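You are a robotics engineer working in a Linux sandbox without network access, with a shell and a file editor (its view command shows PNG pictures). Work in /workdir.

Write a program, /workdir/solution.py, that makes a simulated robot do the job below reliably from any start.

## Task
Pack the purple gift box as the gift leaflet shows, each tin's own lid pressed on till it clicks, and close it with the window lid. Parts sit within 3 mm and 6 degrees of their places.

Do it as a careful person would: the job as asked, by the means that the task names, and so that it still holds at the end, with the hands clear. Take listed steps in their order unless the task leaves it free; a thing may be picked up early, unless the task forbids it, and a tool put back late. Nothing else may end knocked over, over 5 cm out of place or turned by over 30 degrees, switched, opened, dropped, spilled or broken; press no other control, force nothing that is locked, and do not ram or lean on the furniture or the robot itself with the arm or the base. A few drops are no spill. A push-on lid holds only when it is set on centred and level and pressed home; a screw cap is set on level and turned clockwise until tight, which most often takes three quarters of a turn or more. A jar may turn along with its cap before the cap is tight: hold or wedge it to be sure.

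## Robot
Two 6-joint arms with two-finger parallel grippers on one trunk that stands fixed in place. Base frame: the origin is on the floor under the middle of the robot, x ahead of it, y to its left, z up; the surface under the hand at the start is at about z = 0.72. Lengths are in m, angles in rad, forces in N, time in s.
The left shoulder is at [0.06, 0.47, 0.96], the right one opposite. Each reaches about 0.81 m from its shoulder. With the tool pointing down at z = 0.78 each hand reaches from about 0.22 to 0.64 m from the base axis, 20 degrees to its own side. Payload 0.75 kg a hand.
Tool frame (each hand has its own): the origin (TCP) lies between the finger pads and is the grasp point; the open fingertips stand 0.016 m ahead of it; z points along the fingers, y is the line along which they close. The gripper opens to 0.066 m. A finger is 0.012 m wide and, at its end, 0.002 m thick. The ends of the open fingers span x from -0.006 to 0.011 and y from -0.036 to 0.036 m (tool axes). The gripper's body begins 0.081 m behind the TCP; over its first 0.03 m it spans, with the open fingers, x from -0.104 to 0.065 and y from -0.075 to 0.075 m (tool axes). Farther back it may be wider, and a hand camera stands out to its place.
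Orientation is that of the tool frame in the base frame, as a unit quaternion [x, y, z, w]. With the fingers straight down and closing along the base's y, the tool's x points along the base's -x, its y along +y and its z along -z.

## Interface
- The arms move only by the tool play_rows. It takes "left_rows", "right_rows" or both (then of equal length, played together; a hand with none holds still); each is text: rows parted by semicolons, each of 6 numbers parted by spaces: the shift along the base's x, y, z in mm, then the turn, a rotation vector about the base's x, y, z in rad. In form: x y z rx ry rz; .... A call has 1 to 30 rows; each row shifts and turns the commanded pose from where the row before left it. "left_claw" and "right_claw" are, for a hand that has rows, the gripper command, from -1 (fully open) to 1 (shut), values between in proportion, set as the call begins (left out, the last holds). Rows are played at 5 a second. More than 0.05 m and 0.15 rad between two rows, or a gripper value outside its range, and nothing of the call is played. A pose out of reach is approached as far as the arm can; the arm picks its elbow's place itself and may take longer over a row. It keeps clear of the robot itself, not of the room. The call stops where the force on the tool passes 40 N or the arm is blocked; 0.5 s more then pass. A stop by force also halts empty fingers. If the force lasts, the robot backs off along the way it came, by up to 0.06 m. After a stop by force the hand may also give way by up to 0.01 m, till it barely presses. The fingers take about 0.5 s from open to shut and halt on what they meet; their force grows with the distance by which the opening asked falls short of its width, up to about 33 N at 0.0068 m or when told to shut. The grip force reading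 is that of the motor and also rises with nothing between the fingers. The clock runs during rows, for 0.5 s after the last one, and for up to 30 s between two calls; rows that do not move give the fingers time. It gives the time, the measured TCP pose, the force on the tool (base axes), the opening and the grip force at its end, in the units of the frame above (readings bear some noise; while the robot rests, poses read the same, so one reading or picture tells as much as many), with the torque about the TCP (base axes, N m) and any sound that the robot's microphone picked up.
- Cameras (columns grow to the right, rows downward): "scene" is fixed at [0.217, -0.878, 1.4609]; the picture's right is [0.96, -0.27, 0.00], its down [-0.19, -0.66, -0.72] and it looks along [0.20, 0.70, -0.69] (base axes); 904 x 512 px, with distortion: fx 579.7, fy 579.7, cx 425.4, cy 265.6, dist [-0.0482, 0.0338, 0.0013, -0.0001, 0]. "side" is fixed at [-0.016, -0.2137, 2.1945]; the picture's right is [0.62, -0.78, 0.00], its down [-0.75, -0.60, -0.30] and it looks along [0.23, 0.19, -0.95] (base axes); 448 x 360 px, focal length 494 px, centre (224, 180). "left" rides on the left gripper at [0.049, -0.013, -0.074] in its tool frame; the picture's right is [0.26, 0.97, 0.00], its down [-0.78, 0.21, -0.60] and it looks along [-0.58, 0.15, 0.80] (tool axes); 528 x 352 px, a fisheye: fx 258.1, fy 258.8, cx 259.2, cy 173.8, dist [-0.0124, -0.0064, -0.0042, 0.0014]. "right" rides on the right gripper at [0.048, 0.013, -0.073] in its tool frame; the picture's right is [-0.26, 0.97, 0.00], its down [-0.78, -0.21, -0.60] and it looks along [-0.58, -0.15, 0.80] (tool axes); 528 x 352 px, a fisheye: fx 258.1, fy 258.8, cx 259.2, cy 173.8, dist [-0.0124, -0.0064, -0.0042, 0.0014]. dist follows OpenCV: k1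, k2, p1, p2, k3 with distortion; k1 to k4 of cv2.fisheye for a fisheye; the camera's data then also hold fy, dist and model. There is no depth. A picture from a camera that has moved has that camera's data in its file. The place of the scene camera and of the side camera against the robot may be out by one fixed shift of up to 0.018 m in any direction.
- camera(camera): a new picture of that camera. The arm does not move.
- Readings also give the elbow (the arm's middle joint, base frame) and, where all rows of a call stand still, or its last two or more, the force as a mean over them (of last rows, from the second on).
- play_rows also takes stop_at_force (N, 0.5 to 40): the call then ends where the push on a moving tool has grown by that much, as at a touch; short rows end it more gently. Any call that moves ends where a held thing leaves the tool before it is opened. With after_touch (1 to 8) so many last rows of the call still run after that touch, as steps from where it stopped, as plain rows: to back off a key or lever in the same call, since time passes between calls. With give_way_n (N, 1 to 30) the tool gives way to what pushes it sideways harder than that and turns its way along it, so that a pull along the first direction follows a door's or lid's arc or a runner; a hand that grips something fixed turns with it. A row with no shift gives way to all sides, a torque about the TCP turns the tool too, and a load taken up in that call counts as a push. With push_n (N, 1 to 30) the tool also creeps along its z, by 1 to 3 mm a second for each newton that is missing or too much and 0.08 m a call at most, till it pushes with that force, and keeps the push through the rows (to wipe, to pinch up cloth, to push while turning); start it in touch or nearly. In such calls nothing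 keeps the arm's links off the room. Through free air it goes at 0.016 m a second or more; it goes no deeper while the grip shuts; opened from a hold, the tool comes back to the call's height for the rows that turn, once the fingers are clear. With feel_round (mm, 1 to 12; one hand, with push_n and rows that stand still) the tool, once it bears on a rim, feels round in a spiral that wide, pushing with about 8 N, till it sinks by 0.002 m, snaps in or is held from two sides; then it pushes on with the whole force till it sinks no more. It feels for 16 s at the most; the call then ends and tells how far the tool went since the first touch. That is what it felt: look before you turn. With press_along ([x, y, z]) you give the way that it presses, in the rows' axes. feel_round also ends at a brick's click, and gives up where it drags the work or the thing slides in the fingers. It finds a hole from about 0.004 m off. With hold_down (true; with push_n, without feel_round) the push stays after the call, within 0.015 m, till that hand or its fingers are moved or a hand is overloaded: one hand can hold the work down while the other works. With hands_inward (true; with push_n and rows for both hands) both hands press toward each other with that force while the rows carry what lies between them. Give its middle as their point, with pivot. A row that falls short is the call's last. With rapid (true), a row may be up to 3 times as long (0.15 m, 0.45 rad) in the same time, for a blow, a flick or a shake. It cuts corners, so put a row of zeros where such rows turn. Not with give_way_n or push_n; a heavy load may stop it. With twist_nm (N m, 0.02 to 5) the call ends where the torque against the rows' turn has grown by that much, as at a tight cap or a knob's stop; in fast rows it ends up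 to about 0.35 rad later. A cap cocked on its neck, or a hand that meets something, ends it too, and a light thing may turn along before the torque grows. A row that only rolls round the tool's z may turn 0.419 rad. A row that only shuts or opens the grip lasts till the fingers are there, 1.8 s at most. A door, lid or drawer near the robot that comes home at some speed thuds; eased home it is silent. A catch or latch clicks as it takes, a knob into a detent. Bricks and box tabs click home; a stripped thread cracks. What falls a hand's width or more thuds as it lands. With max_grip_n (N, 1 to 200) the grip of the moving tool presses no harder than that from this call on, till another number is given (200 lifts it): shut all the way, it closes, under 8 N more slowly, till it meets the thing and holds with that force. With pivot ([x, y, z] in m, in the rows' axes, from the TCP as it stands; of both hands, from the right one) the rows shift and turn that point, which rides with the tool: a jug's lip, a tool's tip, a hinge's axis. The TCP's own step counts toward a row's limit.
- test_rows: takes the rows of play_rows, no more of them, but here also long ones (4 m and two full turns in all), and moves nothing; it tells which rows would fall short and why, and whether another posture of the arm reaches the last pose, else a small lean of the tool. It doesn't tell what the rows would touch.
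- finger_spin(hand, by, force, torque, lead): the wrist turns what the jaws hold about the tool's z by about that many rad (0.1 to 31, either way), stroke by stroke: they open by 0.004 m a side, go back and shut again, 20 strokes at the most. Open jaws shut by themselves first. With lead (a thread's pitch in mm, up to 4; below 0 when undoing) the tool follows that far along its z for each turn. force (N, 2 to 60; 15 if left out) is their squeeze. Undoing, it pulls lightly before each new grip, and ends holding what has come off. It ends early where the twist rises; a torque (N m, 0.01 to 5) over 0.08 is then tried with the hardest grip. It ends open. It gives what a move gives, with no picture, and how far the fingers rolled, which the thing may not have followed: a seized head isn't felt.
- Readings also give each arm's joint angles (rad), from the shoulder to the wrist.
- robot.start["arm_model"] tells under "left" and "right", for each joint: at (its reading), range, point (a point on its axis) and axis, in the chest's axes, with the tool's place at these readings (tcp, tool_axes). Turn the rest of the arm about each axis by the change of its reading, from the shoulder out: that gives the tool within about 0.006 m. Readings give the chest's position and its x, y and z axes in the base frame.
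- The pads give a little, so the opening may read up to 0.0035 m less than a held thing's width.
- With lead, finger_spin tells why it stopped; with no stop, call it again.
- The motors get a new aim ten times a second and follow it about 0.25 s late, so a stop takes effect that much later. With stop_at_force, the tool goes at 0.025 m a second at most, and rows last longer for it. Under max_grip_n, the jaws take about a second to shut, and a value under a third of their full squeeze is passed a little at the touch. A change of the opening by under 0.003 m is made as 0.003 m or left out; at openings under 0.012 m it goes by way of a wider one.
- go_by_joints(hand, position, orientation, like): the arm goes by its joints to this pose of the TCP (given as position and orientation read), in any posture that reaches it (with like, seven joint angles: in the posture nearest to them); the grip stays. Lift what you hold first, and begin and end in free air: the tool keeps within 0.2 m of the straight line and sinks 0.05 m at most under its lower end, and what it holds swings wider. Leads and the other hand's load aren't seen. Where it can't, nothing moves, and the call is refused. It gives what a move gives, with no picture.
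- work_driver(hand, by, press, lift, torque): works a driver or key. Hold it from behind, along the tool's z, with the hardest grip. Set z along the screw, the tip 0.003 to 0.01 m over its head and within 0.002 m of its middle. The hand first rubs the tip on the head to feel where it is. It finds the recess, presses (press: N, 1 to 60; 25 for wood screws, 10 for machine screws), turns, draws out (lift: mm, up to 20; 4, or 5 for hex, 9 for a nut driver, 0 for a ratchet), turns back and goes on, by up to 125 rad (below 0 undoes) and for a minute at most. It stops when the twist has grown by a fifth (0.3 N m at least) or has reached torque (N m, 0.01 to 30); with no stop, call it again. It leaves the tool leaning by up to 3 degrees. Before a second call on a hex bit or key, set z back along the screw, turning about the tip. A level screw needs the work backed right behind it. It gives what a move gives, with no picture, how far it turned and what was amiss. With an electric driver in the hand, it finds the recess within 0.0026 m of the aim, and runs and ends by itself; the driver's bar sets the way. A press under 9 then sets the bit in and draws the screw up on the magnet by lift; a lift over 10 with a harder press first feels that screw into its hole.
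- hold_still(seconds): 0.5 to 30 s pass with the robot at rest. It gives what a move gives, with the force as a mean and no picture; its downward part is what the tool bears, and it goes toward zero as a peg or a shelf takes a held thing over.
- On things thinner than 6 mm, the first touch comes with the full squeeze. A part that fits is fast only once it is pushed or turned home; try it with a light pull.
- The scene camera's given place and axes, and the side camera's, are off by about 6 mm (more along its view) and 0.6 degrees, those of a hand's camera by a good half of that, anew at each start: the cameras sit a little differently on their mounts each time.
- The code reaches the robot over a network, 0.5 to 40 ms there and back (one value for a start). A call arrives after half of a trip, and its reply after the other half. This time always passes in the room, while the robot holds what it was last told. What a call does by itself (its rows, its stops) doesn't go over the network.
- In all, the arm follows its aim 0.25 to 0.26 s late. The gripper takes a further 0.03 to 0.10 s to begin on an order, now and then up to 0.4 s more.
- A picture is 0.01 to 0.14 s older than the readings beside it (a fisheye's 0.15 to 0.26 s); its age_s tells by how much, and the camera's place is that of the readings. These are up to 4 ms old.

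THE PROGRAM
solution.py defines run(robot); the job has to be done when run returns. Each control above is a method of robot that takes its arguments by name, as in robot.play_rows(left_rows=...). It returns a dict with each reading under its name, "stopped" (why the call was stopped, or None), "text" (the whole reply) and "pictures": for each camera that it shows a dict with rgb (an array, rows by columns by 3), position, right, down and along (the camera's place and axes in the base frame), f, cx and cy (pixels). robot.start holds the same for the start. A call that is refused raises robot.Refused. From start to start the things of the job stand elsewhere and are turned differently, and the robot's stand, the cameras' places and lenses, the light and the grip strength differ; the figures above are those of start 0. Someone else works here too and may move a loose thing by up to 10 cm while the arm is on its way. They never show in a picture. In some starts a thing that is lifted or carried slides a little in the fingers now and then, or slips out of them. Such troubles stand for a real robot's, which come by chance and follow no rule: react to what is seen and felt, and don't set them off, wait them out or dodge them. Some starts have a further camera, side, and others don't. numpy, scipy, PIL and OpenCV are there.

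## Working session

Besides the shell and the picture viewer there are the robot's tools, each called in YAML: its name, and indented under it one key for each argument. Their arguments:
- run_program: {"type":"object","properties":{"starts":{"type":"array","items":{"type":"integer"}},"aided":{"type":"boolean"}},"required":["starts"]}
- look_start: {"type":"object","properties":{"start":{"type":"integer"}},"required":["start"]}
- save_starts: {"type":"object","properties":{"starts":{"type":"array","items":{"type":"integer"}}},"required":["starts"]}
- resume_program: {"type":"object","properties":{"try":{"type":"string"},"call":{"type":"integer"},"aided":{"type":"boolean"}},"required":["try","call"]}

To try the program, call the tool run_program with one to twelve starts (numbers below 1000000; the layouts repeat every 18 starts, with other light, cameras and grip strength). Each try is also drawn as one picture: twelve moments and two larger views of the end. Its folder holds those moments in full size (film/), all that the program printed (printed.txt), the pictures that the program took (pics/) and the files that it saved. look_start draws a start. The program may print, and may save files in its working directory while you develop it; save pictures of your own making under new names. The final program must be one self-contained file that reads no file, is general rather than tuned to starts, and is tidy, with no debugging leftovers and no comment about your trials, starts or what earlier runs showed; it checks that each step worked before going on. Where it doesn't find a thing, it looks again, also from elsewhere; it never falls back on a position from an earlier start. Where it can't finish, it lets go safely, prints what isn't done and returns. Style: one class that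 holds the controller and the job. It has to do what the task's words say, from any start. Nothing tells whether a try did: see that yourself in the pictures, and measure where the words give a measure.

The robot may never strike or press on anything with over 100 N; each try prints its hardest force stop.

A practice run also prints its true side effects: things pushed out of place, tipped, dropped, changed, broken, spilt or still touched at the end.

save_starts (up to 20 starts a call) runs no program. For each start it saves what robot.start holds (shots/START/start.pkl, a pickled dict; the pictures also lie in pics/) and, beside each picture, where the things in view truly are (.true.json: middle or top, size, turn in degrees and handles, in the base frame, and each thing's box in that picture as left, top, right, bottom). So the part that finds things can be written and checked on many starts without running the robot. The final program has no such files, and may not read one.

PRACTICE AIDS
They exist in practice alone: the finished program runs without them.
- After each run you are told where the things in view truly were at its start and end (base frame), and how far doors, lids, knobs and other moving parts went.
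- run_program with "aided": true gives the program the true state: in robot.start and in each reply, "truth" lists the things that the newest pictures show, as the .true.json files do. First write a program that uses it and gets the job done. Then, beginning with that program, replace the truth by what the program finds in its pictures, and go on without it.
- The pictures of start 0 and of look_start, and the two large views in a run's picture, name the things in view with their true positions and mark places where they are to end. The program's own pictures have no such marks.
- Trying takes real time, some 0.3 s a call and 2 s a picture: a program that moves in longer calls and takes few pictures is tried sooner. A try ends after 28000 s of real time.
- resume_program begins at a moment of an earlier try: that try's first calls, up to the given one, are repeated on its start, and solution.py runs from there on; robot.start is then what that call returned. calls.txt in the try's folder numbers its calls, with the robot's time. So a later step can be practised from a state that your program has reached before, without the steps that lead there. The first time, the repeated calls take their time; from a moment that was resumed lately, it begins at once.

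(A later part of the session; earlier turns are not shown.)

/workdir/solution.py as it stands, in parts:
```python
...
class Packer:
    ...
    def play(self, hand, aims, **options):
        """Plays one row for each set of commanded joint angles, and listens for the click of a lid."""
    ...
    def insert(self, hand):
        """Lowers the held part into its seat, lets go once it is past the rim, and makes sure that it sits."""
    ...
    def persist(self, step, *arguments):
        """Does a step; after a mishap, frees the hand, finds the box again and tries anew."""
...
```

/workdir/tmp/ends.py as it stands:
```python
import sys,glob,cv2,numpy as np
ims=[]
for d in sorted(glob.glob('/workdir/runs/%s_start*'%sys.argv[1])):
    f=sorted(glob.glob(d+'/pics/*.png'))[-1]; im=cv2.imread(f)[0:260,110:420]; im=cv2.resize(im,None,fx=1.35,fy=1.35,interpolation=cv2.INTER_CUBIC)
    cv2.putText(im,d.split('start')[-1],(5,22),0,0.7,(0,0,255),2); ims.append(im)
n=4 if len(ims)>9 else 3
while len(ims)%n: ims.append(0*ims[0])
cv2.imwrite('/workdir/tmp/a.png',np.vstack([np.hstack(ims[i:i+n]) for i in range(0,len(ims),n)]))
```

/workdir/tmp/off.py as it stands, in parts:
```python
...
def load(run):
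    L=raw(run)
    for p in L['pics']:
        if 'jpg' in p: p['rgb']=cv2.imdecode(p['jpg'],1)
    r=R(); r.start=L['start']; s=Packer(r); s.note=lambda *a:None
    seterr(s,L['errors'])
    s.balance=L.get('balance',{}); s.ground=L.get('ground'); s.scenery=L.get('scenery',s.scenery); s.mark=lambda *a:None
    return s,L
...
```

run_program:
  starts: [179,180,181,182,183,184,185,186,187,188]

```text
start 179: the program ran to its end; ended at 1038 s after 657 calls; force stops 0; side effects: none; picture: runs/034_start179/film.png
truly, at the start (base frame, m): purple gift box middle [0.449, 0.003, 0.73], turned -87.0 degrees; gold gift candle middle [0.493, -0.345, 0.745], turned -90.0 degrees; black gift candle middle [0.4, -0.367, 0.745], turned -159.0 degrees; silver gift candle middle [0.608, -0.374, 0.745], turned 177.0 degrees; red tea light cup middle [0.299, 0.411, 0.734], turned -152.0 degrees; tea light refill middle [0.384, 0.396, 0.74], turned -1.0 degrees; red tea light cup middle [0.313, 0.326, 0.734], turned -1.0 degrees; tea light refill middle [0.382, 0.325, 0.74], turned -1.0 degrees; red tea light cup middle [0.312, 0.255, 0.734], turned -1.0 degrees; tea light refill middle [0.381, 0.254, 0.74], turned -1.0 degrees; red tea light cup middle [0.291, 0.159, 0.734], turned 82.0 degrees; tea light refill middle [0.457, 0.193, 0.74], turned 53.0 degrees; pink wax melt middle [0.464, -0.167, 0.735], turned -113.0 degrees; green wax melt middle [0.402, -0.175, 0.735], turned 0.0 degrees; orange wax melt middle [0.614, -0.22, 0.735], turned 174.0 degrees; blue match tube middle [0.328, -0.345, 0.747], turned -90.0 degrees
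truly, at the end (base frame, m): purple gift box middle [0.334, 0.015, 0.73], turned -85.0 degrees; gold gift candle middle [0.372, 0.086, 0.744], turned -30.0 degrees; black gift candle middle [0.377, 0.018, 0.744], turned -128.0 degrees; silver gift candle middle [0.384, -0.051, 0.744], turned -155.0 degrees; red tea light cup middle [0.328, -0.062, 0.733], turned -112.0 degrees; tea light refill middle [0.327, -0.062, 0.742], turned -2.0 degrees; red tea light cup middle [0.324, -0.011, 0.733], turned -30.0 degrees; tea light refill middle [0.324, -0.011, 0.742], turned -32.0 degrees; red tea light cup middle [0.32, 0.04, 0.733], turned -16.0 degrees; tea light refill middle [0.32, 0.04, 0.742], turned -26.0 degrees; red tea light cup middle [0.315, 0.089, 0.733], turned 77.0 degrees; tea light refill middle [0.315, 0.089, 0.742], turned 42.0 degrees; pink wax melt middle [0.272, 0.087, 0.734], turned -144.0 degrees; green wax melt middle [0.276, 0.035, 0.734], turned -25.0 degrees; orange wax melt middle [0.281, -0.016, 0.734], turned 156.0 degrees; blue match tube middle [0.284, -0.067, 0.746], turned -93.0 degrees
The box is packed and closed.

start 180: the program ran to its end; ended at 1054 s after 662 calls; force stops 0; side effects: none; picture: runs/034_start180/film.png
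truly, at the start (base frame, m): purple gift box middle [0.42, -0.05, 0.73], turned -90.0 degrees; gold gift candle middle [0.443, -0.395, 0.745], turned -90.0 degrees; black gift candle middle [0.319, -0.49, 0.739], turned -24.0 degrees; silver gift candle middle [0.548, -0.405, 0.745], turned 174.0 degrees; red tea light cup middle [0.244, 0.38, 0.734], turned 129.0 degrees; tea light refill middle [0.386, 0.367, 0.74], turned -26.0 degrees; red tea light cup middle [0.272, 0.281, 0.734], turned 0.0 degrees; tea light refill middle [0.359, 0.261, 0.74], turned 125.0 degrees; red tea light cup middle [0.316, 0.335, 0.734], turned -179.0 degrees; tea light refill middle [0.369, 0.161, 0.74], turned 92.0 degrees; red tea light cup middle [0.283, 0.139, 0.734], turned -111.0 degrees; tea light refill middle [0.369, 0.098, 0.737], turned 106.0 degrees; pink wax melt middle [0.441, -0.225, 0.735], turned 0.0 degrees; green wax melt middle [0.35, -0.199, 0.735], turned -180.0 degrees; orange wax melt middle [0.611, -0.232, 0.73], turned 97.0 degrees; blue match tube middle [0.271, -0.274, 0.747], turned -26.0 degrees
truly, at the end (base frame, m): purple gift box middle [0.324, -0.039, 0.73], turned -97.0 degrees; gold gift candle middle [0.376, 0.024, 0.744], turned -51.0 degrees; black gift candle middle [0.368, -0.044, 0.744], turned 27.0 degrees; silver gift candle middle [0.36, -0.112, 0.744], turned -155.0 degrees; red tea light cup middle [0.303, -0.114, 0.733], turned -35.0 degrees; tea light refill middle [0.303, -0.113, 0.742], turned -139.0 degrees; red tea light cup middle [0.314, -0.012, 0.733], turned -49.0 degrees; tea light refill middle [0.31, -0.064, 0.742], turned 95.0 degrees; red tea light cup middle [0.309, -0.063, 0.733], turned -147.0 degrees;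 tea light refill middle [0.314, -0.013, 0.742], turned 78.0 degrees; red tea light cup middle [0.321, 0.039, 0.733], turned -88.0 degrees; tea light refill middle [0.32, 0.038, 0.742], turned 100.0 degrees; pink wax melt middle [0.277, 0.043, 0.734], turned -29.0 degrees; green wax melt middle [0.271, -0.008, 0.734], turned 137.0 degrees; orange wax melt middle [0.265, -0.058, 0.734], turned -69.0 degrees; blue match tube middle [0.259, -0.109, 0.746], turned -32.0 degrees
The box is packed and closed.

start 181: the program ran to its end; ended at 1186 s after 721 calls; force stops 0; side effects: none; picture: runs/034_start181/film.png
truly, at the start (base frame, m): purple gift box middle [0.425, 0.008, 0.73], turned -96.0 degrees; gold gift candle middle [0.403, -0.433, 0.739], turned -25.0 degrees; black gift candle middle [0.317, -0.439, 0.739], turned 170.0 degrees; silver gift candle middle [0.53, -0.345, 0.745], turned -90.0 degrees; red tea light cup middle [0.28, 0.436, 0.733], turned 21.0 degrees; tea light refill middle [0.341, 0.402, 0.74], turned 0.0 degrees; red tea light cup middle [0.235, 0.329, 0.732], turned -104.0 degrees; tea light refill middle [0.341, 0.331, 0.74], turned 0.0 degrees; red tea light cup middle [0.272, 0.26, 0.734], turned 0.0 degrees; tea light refill middle [0.348, 0.253, 0.74], turned -80.0 degrees; red tea light cup middle [0.253, 0.165, 0.734], turned 129.0 degrees; tea light refill middle [0.423, 0.171, 0.74], turned -8.0 degrees; pink wax melt middle [0.411, -0.169, 0.735], turned 60.0 degrees; green wax melt middle [0.329, -0.19, 0.735], turned -176.0 degrees; orange wax melt middle [0.581, -0.182, 0.733], turned 53.0 degrees; blue match tube middle [0.287, -0.283, 0.747], turned -148.0 degrees
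truly, at the end (base frame, m): purple gift box middle [0.332, 0.008, 0.73], turned -95.0 degrees; gold gift candle middle [0.383, 0.071, 0.744], turned 69.0 degrees; black gift candle middle [0.377, 0.004, 0.744], turned -155.0 degrees; silver gift candle middle [0.37, -0.065, 0.744], turned -60.0 degrees; red tea light cup middle [0.314, -0.068, 0.733], turned 109.0 degrees; tea light refill middle [0.313, -0.067, 0.742], turned -133.0 degrees; red tea light cup middle [0.319, -0.017, 0.733], turned 106.0 degrees; tea light refill middle [0.319, -0.017, 0.742], turned -36.0 degrees; red tea light cup middle [0.323, 0.034, 0.733], turned -58.0 degrees; tea light refill middle [0.323, 0.034, 0.742], turned -100.0 degrees; red tea light cup middle [0.328, 0.085, 0.733], turned 69.0 degrees; tea light refill middle [0.328, 0.085, 0.742], turned -23.0 degrees; pink wax melt middle [0.284, 0.089, 0.734], turned 23.0 degrees; green wax melt middle [0.279, 0.039, 0.734], turned 155.0 degrees; orange wax melt middle [0.275, -0.013, 0.734], turned 9.0 degrees; blue match tube middle [0.27, -0.064, 0.746], turned -160.0 degrees
The box is packed and closed.

start 182: the program ran to its end; ended at 1086 s after 677 calls; force stops 0; side effects: none; picture: runs/034_start182/film.png
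truly, at the start (base frame, m): purple gift box middle [0.428, -0.005, 0.73], turned 170.0 degrees; gold gift candle middle [0.36, -0.364, 0.745], turned 177.0 degrees; black gift candle middle [0.476, -0.444, 0.739], turned -65.0 degrees; silver gift candle middle [0.611, -0.395, 0.744], turned -34.0 degrees; red tea light cup middle [0.322, 0.402, 0.734], turned 0.0 degrees; tea light refill middle [0.391, 0.401, 0.74], turned 0.0 degrees; red tea light cup middle [0.322, 0.331, 0.734], turned 0.0 degrees; tea light refill middle [0.391, 0.33, 0.74], turned 0.0 degrees; red tea light cup middle [0.322, 0.26, 0.734], turned 0.0 degrees; tea light refill middle [0.391, 0.259, 0.74], turned 0.0 degrees; red tea light cup middle [0.309, 0.175, 0.734], turned 40.0 degrees; tea light refill middle [0.411, 0.187, 0.74], turned -121.0 degrees; pink wax melt middle [0.514, -0.334, 0.735], turned -35.0 degrees; green wax melt middle [0.389, -0.152, 0.735], turned -54.0 degrees; orange wax melt middle [0.541, -0.169, 0.735], turned -126.0 degrees; blue match tube middle [0.325, -0.3, 0.747], turned 24.0 degrees
truly, at the end (base frame, m): purple gift box middle [0.359, 0.0, 0.73], turned 176.0 degrees; gold gift candle middle [0.424, -0.05, 0.744], turned -169.0 degrees; black gift candle middle [0.356, -0.044, 0.744], turned -38.0 degrees; silver gift candle middle [0.287, -0.04, 0.744], turned -30.0 degrees; red tea light cup middle [0.283, 0.017, 0.733], turned -5.0 degrees; tea light refill middle [0.283, 0.018, 0.742], turned -5.0 degrees; red tea light cup middle [0.334, 0.014, 0.733], turned -33.0 degrees; tea light refill middle [0.334, 0.015, 0.742], turned -42.0 degrees; red tea light cup middle [0.385, 0.01, 0.733], turned -21.0 degrees; tea light refill middle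 [0.385, 0.01, 0.742], turned -30.0 degrees; red tea light cup middle [0.436, 0.007, 0.733], turned 41.0 degrees; tea light refill middle [0.436, 0.007, 0.742], turned -133.0 degrees; pink wax melt middle [0.439, 0.05, 0.734], turned -27.0 degrees; green wax melt middle [0.388, 0.054, 0.734], turned -23.0 degrees; orange wax melt middle [0.336, 0.058, 0.734], turned -100.0 degrees; blue match tube middle [0.287, 0.061, 0.746], turned 72.0 degrees
The box is packed and closed.

start 183: the program ran to its end; ended at 1103 s after 675 calls; force stops 0; side effects: none; picture: runs/034_start183/film.png
truly, at the start (base frame, m): purple gift box middle [0.47, -0.1, 0.73], turned -90.0 degrees; gold gift candle middle [0.484, -0.539, 0.739], turned 47.0 degrees; black gift candle middle [0.394, -0.492, 0.744], turned -107.0 degrees; silver gift candle middle [0.597, -0.503, 0.743], turned 166.0 degrees; red tea light cup middle [0.291, 0.31, 0.733], turned -157.0 degrees; tea light refill middle [0.391, 0.302, 0.74], turned 0.0 degrees; red tea light cup middle [0.322, 0.231, 0.734], turned 0.0 degrees; tea light refill middle [0.391, 0.231, 0.74], turned 0.0 degrees; red tea light cup middle [0.322, 0.16, 0.734], turned 0.0 degrees; tea light refill middle [0.402, 0.142, 0.74], turned -171.0 degrees; red tea light cup middle [0.308, 0.052, 0.733], turned -121.0 degrees; tea light refill middle [0.428, 0.055, 0.739], turned -43.0 degrees; pink wax melt middle [0.497, -0.266, 0.735], turned 134.0 degrees; green wax melt middle [0.436, -0.249, 0.735], turned -11.0 degrees; orange wax melt middle [0.601, -0.256, 0.735], turned 103.0 degrees; blue match tube middle [0.344, -0.406, 0.747], turned 89.0 degrees
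truly, at the end (base frame, m): purple gift box middle [0.34, -0.067, 0.73], turned -84.0 degrees; gold gift candle middle [0.377, 0.006, 0.744], turned 100.0 degrees; black gift candle middle [0.384, -0.062, 0.744], turned -61.0 degrees; silver gift candle middle [0.392, -0.13, 0.744], turned -156.0 degrees; red tea light cup middle [0.336, -0.144, 0.733], turned 89.0 degrees; tea light refill middle [0.336, -0.144, 0.742], turned -10.0 degrees; red tea light cup middle [0.331, -0.093, 0.733], turned 32.0 degrees; tea light refill middle [0.331, -0.093, 0.742], turned 20.0 degrees; red tea light cup middle [0.325, -0.043, 0.733], turned -16.0 degrees; tea light refill middle [0.325, -0.043, 0.742], turned 172.0 degrees; red tea light cup middle [0.32, 0.008, 0.733], turned -121.0 degrees; tea light refill middle [0.32, 0.008, 0.742], turned -106.0 degrees; pink wax melt middle [0.276, 0.003, 0.734], turned 107.0 degrees; green wax melt middle [0.282, -0.048, 0.734], turned -33.0 degrees; orange wax melt middle [0.287, -0.099, 0.734], turned 104.0 degrees; blue match tube middle [0.292, -0.15, 0.746], turned 87.0 degrees
The box is packed and closed.

start 184: the program ran to its end; ended at 1159 s after 726 calls; force stops 0; side effects: none; picture: runs/034_start184/film.png
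truly, at the start (base frame, m): purple gift box middle [0.483, -0.048, 0.73], turned -162.0 degrees; gold gift candle middle [0.474, -0.495, 0.739], turned 114.0 degrees; black gift candle middle [0.502, -0.384, 0.745], turned 82.0 degrees; silver gift candle middle [0.625, -0.44, 0.745], turned 13.0 degrees; red tea light cup middle [0.357, 0.384, 0.734], turned 158.0 degrees; tea light refill middle [0.438, 0.358, 0.74], turned 0.0 degrees; red tea light cup middle [0.369, 0.287, 0.734], turned 0.0 degrees; tea light refill middle [0.438, 0.287, 0.74], turned 0.0 degrees; red tea light cup middle [0.369, 0.216, 0.734], turned 0.0 degrees; tea light refill middle [0.438, 0.216, 0.74], turned 0.0 degrees; red tea light cup middle [0.345, 0.109, 0.733], turned 104.0 degrees; tea light refill middle [0.458, 0.13, 0.74], turned 51.0 degrees; pink wax melt middle [0.541, -0.225, 0.735], turned 0.0 degrees; green wax melt middle [0.473, -0.198, 0.735], turned -165.0 degrees; orange wax melt middle [0.709, -0.19, 0.73], turned 29.0 degrees; blue match tube middle [0.378, -0.319, 0.747], turned 88.0 degrees
truly, at the end (base frame, m): purple gift box middle [0.409, 0.001, 0.73], turned -174.0 degrees; gold gift candle middle [0.482, -0.036, 0.744], turned 149.0 degrees; black gift candle middle [0.414, -0.042, 0.744], turned 103.0 degrees; silver gift candle middle [0.345, -0.05, 0.744], turned 51.0 degrees; red tea light cup middle [0.332, 0.005, 0.733], turned 152.0 degrees; tea light refill middle [0.332, 0.004, 0.742], turned -30.0 degrees; red tea light cup middle [0.383, 0.011, 0.733], turned -18.0 degrees; tea light refill middle [0.383, 0.012, 0.742], turned -24.0 degrees; red tea light cup middle [0.433, 0.015, 0.733], turned -9.0 degrees; tea light refill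 middle [0.434, 0.015, 0.742], turned -19.0 degrees; red tea light cup middle [0.484, 0.02, 0.733], turned 99.0 degrees; tea light refill middle [0.484, 0.02, 0.742], turned 49.0 degrees; pink wax melt middle [0.479, 0.065, 0.734], turned -1.0 degrees; green wax melt middle [0.429, 0.06, 0.734], turned -103.0 degrees; orange wax melt middle [0.379, 0.054, 0.734], turned 58.0 degrees; blue match tube middle [0.327, 0.048, 0.746], turned 123.0 degrees
Mishap: the green melt has caught on the rim
The box is packed and closed.

start 185: the program ran to its end; ended at 1137 s after 698 calls; force stops 0; side effects: none; picture: runs/034_start185/film.png
truly, at the start (base frame, m): purple gift box middle [0.483, 0.055, 0.73], turned -93.0 degrees; gold gift candle middle [0.493, -0.295, 0.745], turned -90.0 degrees; black gift candle middle [0.465, -0.394, 0.739], turned -75.0 degrees; silver gift candle middle [0.61, -0.318, 0.745], turned 67.0 degrees; red tea light cup middle [0.302, 0.45, 0.734], turned 119.0 degrees; tea light refill middle [0.399, 0.489, 0.739], turned 49.0 degrees; red tea light cup middle [0.312, 0.385, 0.734], turned -2.0 degrees; tea light refill middle [0.381, 0.383, 0.74], turned -2.0 degrees; red tea light cup middle [0.31, 0.314, 0.734], turned -2.0 degrees; tea light refill middle [0.379, 0.312, 0.74], turned -2.0 degrees; red tea light cup middle [0.336, 0.237, 0.734], turned 50.0 degrees; tea light refill middle [0.404, 0.217, 0.74], turned -16.0 degrees; pink wax melt middle [0.491, -0.125, 0.735], turned 0.0 degrees; green wax melt middle [0.436, -0.098, 0.735], turned -21.0 degrees; orange wax melt middle [0.692, -0.181, 0.73], turned 30.0 degrees; blue match tube middle [0.344, -0.303, 0.747], turned -41.0 degrees
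truly, at the end (base frame, m): purple gift box middle [0.334, 0.048, 0.73], turned -88.0 degrees; gold gift candle middle [0.376, 0.118, 0.744], turned -16.0 degrees; black gift candle middle [0.377, 0.049, 0.744], turned -37.0 degrees; silver gift candle middle [0.38, -0.019, 0.744], turned 96.0 degrees; red tea light cup middle [0.324, -0.028, 0.733], turned 71.0 degrees; tea light refill middle [0.324, -0.029, 0.742], turned -8.0 degrees; red tea light cup middle [0.323, 0.022, 0.733], turned -36.0 degrees; tea light refill middle [0.322, 0.022, 0.742], turned -49.0 degrees; red tea light cup middle [0.321, 0.074, 0.733], turned -20.0 degrees; tea light refill middle [0.321, 0.074, 0.742], turned -27.0 degrees; red tea light cup middle [0.319, 0.124, 0.733], turned 34.0 degrees; tea light refill middle [0.32, 0.124, 0.742], turned -1.0 degrees; pink wax melt middle [0.276, 0.123, 0.734], turned 47.0 degrees; green wax melt middle [0.277, 0.072, 0.734], turned -58.0 degrees; orange wax melt middle [0.278, 0.022, 0.734], turned -98.0 degrees; blue match tube middle [0.28, -0.03, 0.746], turned 20.0 degrees
The box is packed and closed.

start 186: the program ran to its end; ended at 1139 s after 704 calls; force stops 0; side effects: none; picture: runs/034_start186/film.png
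truly, at the start (base frame, m): purple gift box middle [0.409, 0.067, 0.73], turned 160.0 degrees; gold gift candle middle [0.425, -0.383, 0.739], turned -72.0 degrees; black gift candle middle [0.356, -0.295, 0.745], turned -90.0 degrees; silver gift candle middle [0.565, -0.342, 0.745], turned 28.0 degrees; red tea light cup middle [0.269, 0.478, 0.734], turned -137.0 degrees; tea light refill middle [0.355, 0.486, 0.739], turned 99.0 degrees; red tea light cup middle [0.258, 0.382, 0.734], turned 140.0 degrees; tea light refill middle [0.341, 0.381, 0.74], turned 0.0 degrees; red tea light cup middle [0.242, 0.307, 0.733], turned 129.0 degrees; tea light refill middle [0.341, 0.31, 0.74], turned 0.0 degrees; red tea light cup middle [0.272, 0.239, 0.734], turned 0.0 degrees; tea light refill middle [0.341, 0.239, 0.74], turned 0.0 degrees; pink wax melt middle [0.428, -0.086, 0.733], turned 56.0 degrees; green wax melt middle [0.344, -0.086, 0.733], turned -153.0 degrees; orange wax melt middle [0.62, -0.211, 0.73], turned -29.0 degrees; blue match tube middle [0.271, -0.27, 0.747], turned -169.0 degrees
truly, at the end (base frame, m): purple gift box middle [0.346, 0.044, 0.73], turned -176.0 degrees; gold gift candle middle [0.418, 0.005, 0.744], turned 0.0 degrees; black gift candle middle [0.35, 0.001, 0.744], turned -75.0 degrees; silver gift candle middle [0.281, -0.006, 0.744], turned 22.0 degrees; red tea light cup middle [0.269, 0.05, 0.733], turned -172.0 degrees; tea light refill middle [0.269, 0.051, 0.742], turned 65.0 degrees; red tea light cup middle [0.32, 0.055, 0.733], turned 114.0 degrees; tea light refill middle [0.32, 0.056, 0.742], turned -11.0 degrees; red tea light cup middle [0.372, 0.058, 0.733], turned 13.0 degrees; tea light refill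 middle [0.372, 0.059, 0.742], turned 3.0 degrees; red tea light cup middle [0.423, 0.062, 0.733], turned -154.0 degrees; tea light refill middle [0.423, 0.063, 0.742], turned -18.0 degrees; pink wax melt middle [0.419, 0.106, 0.734], turned -16.0 degrees; green wax melt middle [0.368, 0.102, 0.734], turned 165.0 degrees; orange wax melt middle [0.318, 0.098, 0.734], turned 12.0 degrees; blue match tube middle [0.266, 0.095, 0.746], turned -166.0 degrees
The box is packed and closed.

start 187: the program ran to its end; ended at 1442 s after 858 calls; force stops 0; side effects: none; picture: runs/034_start187/film.png
truly, at the start (base frame, m): purple gift box middle [0.585, -0.101, 0.73], turned -173.0 degrees; gold gift candle middle [0.569, -0.534, 0.739], turned 110.0 degrees; black gift candle middle [0.516, -0.431, 0.745], turned -91.0 degrees; silver gift candle middle [0.706, -0.468, 0.745], turned -103.0 degrees; red tea light cup middle [0.398, 0.319, 0.734], turned -70.0 degrees; tea light refill middle [0.477, 0.308, 0.74], turned 3.0 degrees; red tea light cup middle [0.412, 0.233, 0.734], turned 3.0 degrees; tea light refill middle [0.48, 0.25, 0.74], turned 32.0 degrees; red tea light cup middle [0.416, 0.162, 0.734], turned 3.0 degrees; tea light refill middle [0.485, 0.166, 0.74], turned 3.0 degrees; red tea light cup middle [0.409, 0.056, 0.733], turned 19.0 degrees; tea light refill middle [0.489, 0.095, 0.74], turned 3.0 degrees; pink wax melt middle [0.605, -0.264, 0.735], turned -1.0 degrees; green wax melt middle [0.549, -0.252, 0.735], turned 180.0 degrees; orange wax melt middle [0.718, -0.247, 0.735], turned -17.0 degrees; blue match tube middle [0.447, -0.374, 0.747], turned -22.0 degrees
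truly, at the end (base frame, m): purple gift box middle [0.463, -0.056, 0.73], turned 166.0 degrees; gold gift candle middle [0.52, -0.116, 0.744], turned 140.0 degrees; black gift candle middle [0.454, -0.099, 0.744], turned -68.0 degrees; silver gift candle middle [0.386, -0.082, 0.744], turned -87.0 degrees; red tea light cup middle [0.393, -0.027, 0.733], turned -32.0 degrees; tea light refill middle [0.393, -0.027, 0.742], turned 3.0 degrees; red tea light cup middle [0.442, -0.039, 0.733], turned 40.0 degrees; tea light refill middle [0.443, -0.039, 0.742], turned -27.0 degrees; red tea light cup middle [0.491, -0.051, 0.733], turned -32.0 degrees; tea light refill middle [0.492, -0.051, 0.742], turned 9.0 degrees; red tea light cup middle [0.541, -0.064, 0.733], turned 12.0 degrees; tea light refill middle [0.54, -0.063, 0.742], turned -42.0 degrees; pink wax melt middle [0.551, -0.02, 0.734], turned 30.0 degrees; green wax melt middle [0.502, -0.008, 0.734], turned -158.0 degrees; orange wax melt middle [0.453, 0.004, 0.734], turned 66.0 degrees; blue match tube middle [0.403, 0.016, 0.746], turned 15.0 degrees
The box is packed and closed.

start 188: the program ran to its end; ended at 1108 s after 685 calls; force stops 0; side effects: none; picture: runs/034_start188/film.png
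truly, at the start (base frame, m): purple gift box middle [0.462, 0.01, 0.73], turned 168.0 degrees; gold gift candle middle [0.401, -0.339, 0.745], turned -113.0 degrees; black gift candle middle [0.36, -0.435, 0.739], turned 4.0 degrees; silver gift candle middle [0.58, -0.345, 0.745], turned -90.0 degrees; red tea light cup middle [0.322, 0.402, 0.734], turned 0.0 degrees; tea light refill middle [0.391, 0.402, 0.74], turned 0.0 degrees; red tea light cup middle [0.282, 0.337, 0.732], turned -176.0 degrees; tea light refill middle [0.391, 0.331, 0.74], turned 0.0 degrees; red tea light cup middle [0.322, 0.26, 0.734], turned 0.0 degrees; tea light refill middle [0.382, 0.269, 0.74], turned -174.0 degrees; red tea light cup middle [0.322, 0.189, 0.734], turned 0.0 degrees; tea light refill middle [0.391, 0.189, 0.74], turned 0.0 degrees; pink wax melt middle [0.461, -0.17, 0.735], turned 111.0 degrees; green wax melt middle [0.402, -0.175, 0.735], turned 0.0 degrees; orange wax melt middle [0.634, -0.211, 0.733], turned -43.0 degrees; blue match tube middle [0.328, -0.283, 0.747], turned 107.0 degrees
truly, at the end (base frame, m): purple gift box middle [0.353, -0.012, 0.73], turned -176.0 degrees; gold gift candle middle [0.424, -0.051, 0.744], turned -97.0 degrees; black gift candle middle [0.356, -0.055, 0.744], turned 45.0 degrees; silver gift candle middle [0.288, -0.06, 0.744], turned -135.0 degrees; red tea light cup middle [0.275, -0.005, 0.733], turned -16.0 degrees; tea light refill middle [0.275, -0.004, 0.742], turned -6.0 degrees; red tea light cup middle [0.326, -0.001, 0.733], turned -147.0 degrees; tea light refill middle [0.327, -0.001, 0.742], turned -35.0 degrees; red tea light cup middle [0.377, 0.002, 0.733], turned -9.0 degrees; tea light refill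 middle [0.376, 0.003, 0.742], turned 160.0 degrees; red tea light cup middle [0.428, 0.005, 0.733], turned -26.0 degrees; tea light refill middle [0.428, 0.005, 0.742], turned -9.0 degrees; pink wax melt middle [0.424, 0.05, 0.734], turned 127.0 degrees; green wax melt middle [0.374, 0.046, 0.734], turned 21.0 degrees; orange wax melt middle [0.324, 0.043, 0.734], turned -23.0 degrees; blue match tube middle [0.272, 0.038, 0.746], turned 163.0 degrees
The box is packed and closed.
```

```bash
cd /workdir && python3 tmp/ends.py 034 && cat > tmp/chk34.py <<'EOF'
import numpy as np, sys
sys.path.insert(0,'/workdir')
import solution as S
P=np.array(S.POCKETS)[:,:2]
pk={n:p for n,sh,p,*_ in S.LEAFLET}
E={179:([.334,.015,-85],[.372,.086,.377,.018,.384,-.051,.328,-.062,.327,-.062,.324,-.011,.324,-.011,.32,.04,.32,.04,.315,.089,.315,.089,.272,.087,.276,.035,.281,-.016,.284,-.067]),
180:([.324,-.039,-97],[.376,.024,.368,-.044,.36,-.112,.303,-.114,.303,-.113,.314,-.012,.31,-.064,.309,-.063,.314,-.013,.321,.039,.32,.038,.277,.043,.271,-.008,.265,-.058,.259,-.109]),
181:([.332,.008,-95],[.383,.071,.377,.004,.37,-.065,.314,-.068,.313,-.067,.319,-.017,.319,-.017,.323,.034,.323,.034,.328,.085,.328,.085,.284,.089,.279,.039,.275,-.013,.27,-.064]),
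182:([.359,0,176],[.424,-.05,.356,-.044,.287,-.04,.283,.017,.283,.018,.334,.014,.334,.015,.385,.01,.385,.01,.436,.007,.436,.007,.439,.05,.388,.054,.336,.058,.287,.061]),
183:([.34,-.067,-84],[.377,.006,.384,-.062,.392,-.13,.336,-.144,.336,-.144,.331,-.093,.331,-.093,.325,-.043,.325,-.043,.32,.008,.32,.008,.276,.003,.282,-.048,.287,-.099,.292,-.15]),
184:([.409,.001,-174],[.482,-.036,.414,-.042,.345,-.05,.332,.005,.332,.004,.383,.011,.383,.012,.433,.015,.434,.015,.484,.02,.484,.02,.479,.065,.429,.06,.379,.054,.327,.048]),
185:([.334,.048,-88],[.376,.118,.377,.049,.38,-.019,.324,-.028,.324,-.029,.323,.022,.322,.022,.321,.074,.321,.074,.319,.124,.32,.124,.276,.123,.277,.072,.278,.022,.28,-.03]),
186:([.346,.044,-176],[.418,.005,.35,.001,.281,-.006,.269,.05,.269,.051,.32,.055,.32,.056,.372,.058,.372,.059,.423,.062,.423,.063,.419,.106,.368,.102,.318,.098,.266,.095]),
187:([.463,-.056,166],[.52,-.116,.454,-.099,.386,-.082,.393,-.027,.393,-.027,.442,-.039,.443,-.039,.491,-.051,.492,-.051,.541,-.064,.54,-.063,.551,-.02,.502,-.008,.453,.004,.403,.016]),
188:([.353,-.012,-176],[.424,-.051,.356,-.055,.288,-.06,.275,-.005,.275,-.004,.326,-.001,.327,-.001,.377,.002,.376,.003,.428,.005,.428,.005,.424,.05,.374,.046,.324,.043,.272,.038])}
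print(list(pk))
names=['gold tin','black tin','silver tin']+[None]*8+['pink melt','green melt','orange melt',[n for n in pk if 'tube' in n][0]]
cups=sorted({p for n,sh,p,*_ in S.LEAFLET if sh is S.CUP})
for s,(b,v) in E.items():
    a=np.radians(b[2]); R=np.array([[np.cos(a),-np.sin(a)],[np.sin(a),np.cos(a)]])
    L=(np.array(v).reshape(-1,2)-b[:2])@R
    e=[np.linalg.norm(P[pk[n]]-l) if n else np.linalg.norm(P[cups]-l,axis=1).min() for n,l in zip(names,L)]
    print(s,'max %.1f mm'%(max(e)*1000))
EOF
python3 tmp/chk34.py; cmp solution.py runs/034_start179/solution.py && echo same; grep -n "open(\|np.load\|truth\|imwrite\|^import\|^from\|^class\|^def run" solution.py; grep -n "#" solution.py | grep -v -- "-----" | head -50
```

```text
['red cup', 'refill', 'pink melt', 'green melt', 'orange melt', 'blue tube', 'gold tin', 'black tin', 'silver tin', 'gold lid', 'black lid', 'silver lid']
179 max 1.9 mm
180 max 1.7 mm
181 max 2.1 mm
182 max 1.6 mm
183 max 1.3 mm
184 max 2.0 mm
185 max 1.9 mm
186 max 2.4 mm
187 max 2.0 mm
188 max 2.2 mm
same
2:from collections import namedtuple
3:from itertools import product
5:import cv2
6:import numpy as np
7:from scipy.spatial.transform import Rotation
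287:class Packer:
2158:def run(robot):
25:# The box, in its own frame: x along the rows, y toward the tins, z = 0 on top of the insert.
33:# The window lid, from the middle of its window: half length, half width, depth; half the ribbon's width.
36:# Round parts: greatest radius, height, how high the fingertips take them, the grip (N), how high they sit in the part
37:# under them, how much narrower their top shows on the near side, and their edge circles (height, radius, and 1 if
38:# seen from outside or -1 if from inside).
47:# How a held part may lie off its last known pose: how far aside, down and up (in steps of 0.7 mm),
48:# and how much better the picture has to fit for a metre aside and for any swing between the fingers.
52:# The parts in the leaflet's order: name, shape, pocket, and the ranges of red and of blue over green on its top.
61:# The map of the table: its middle, half its sides and its step.
64:# For each joint: half the width of its friction band, and how far it keeps from its ends (rad).
68:# How far off an arm may be: its joint readings, the shift and turn of its camera, and those of the whole arm.
72:# A finger's outline as its camera sees it, from the middle of its pad (tool axes).
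```

View /workdir/tmp/a.png

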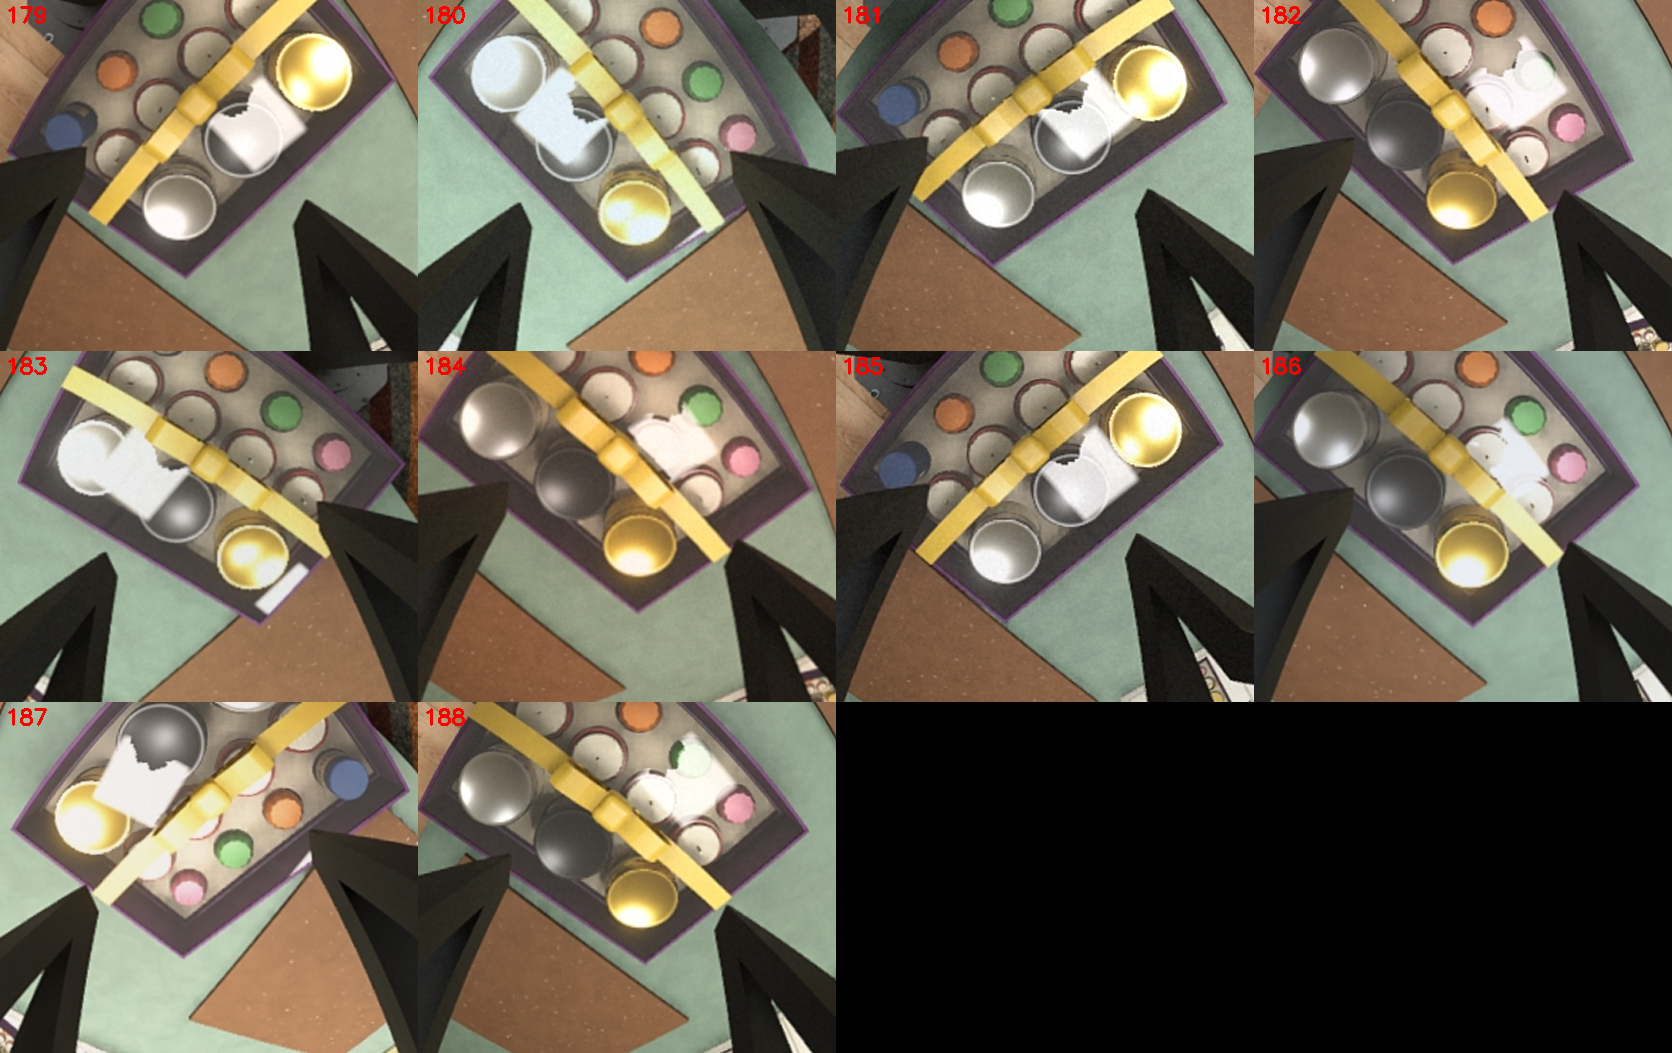

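```bash
cd /workdir && cat > tmp/mock_click.py <<'EOF'
import pickle, glob, sys, numpy as np
sys.path.insert(0,'/workdir'); import solution as S
start=pickle.load(open(sorted(glob.glob('/workdir/shots/*/start.pkl'))[0],'rb'))
class R:
    class Refused(Exception): pass
    def play_rows(self,**k): return dict(start,heard='snap',stopped='the force on the tool passed its limit at 40 N')
R.start=start
p=S.Packer(R()); lid=[q for q in p.parts if q['name']=='black lid'][0]; lid['seat']=np.eye(4)
n=[]
p.press=lambda part:(n.append(1),p.play('left',[p.aim['left']]))
p.persist(p.pack,lid)
print('presses',len(n),'pressed',[q['name'] for q in p.parts if q['pressed']])
EOF
python3 tmp/mock_click.py; cmp solution.py bak/solution_033.py && echo "final = 033"; rm -rf __pycache__
```

```text
Mishap: the left arm stopped: the force on the tool passed its limit at 40 N
presses 1 pressed ['black lid']
final = 033
```

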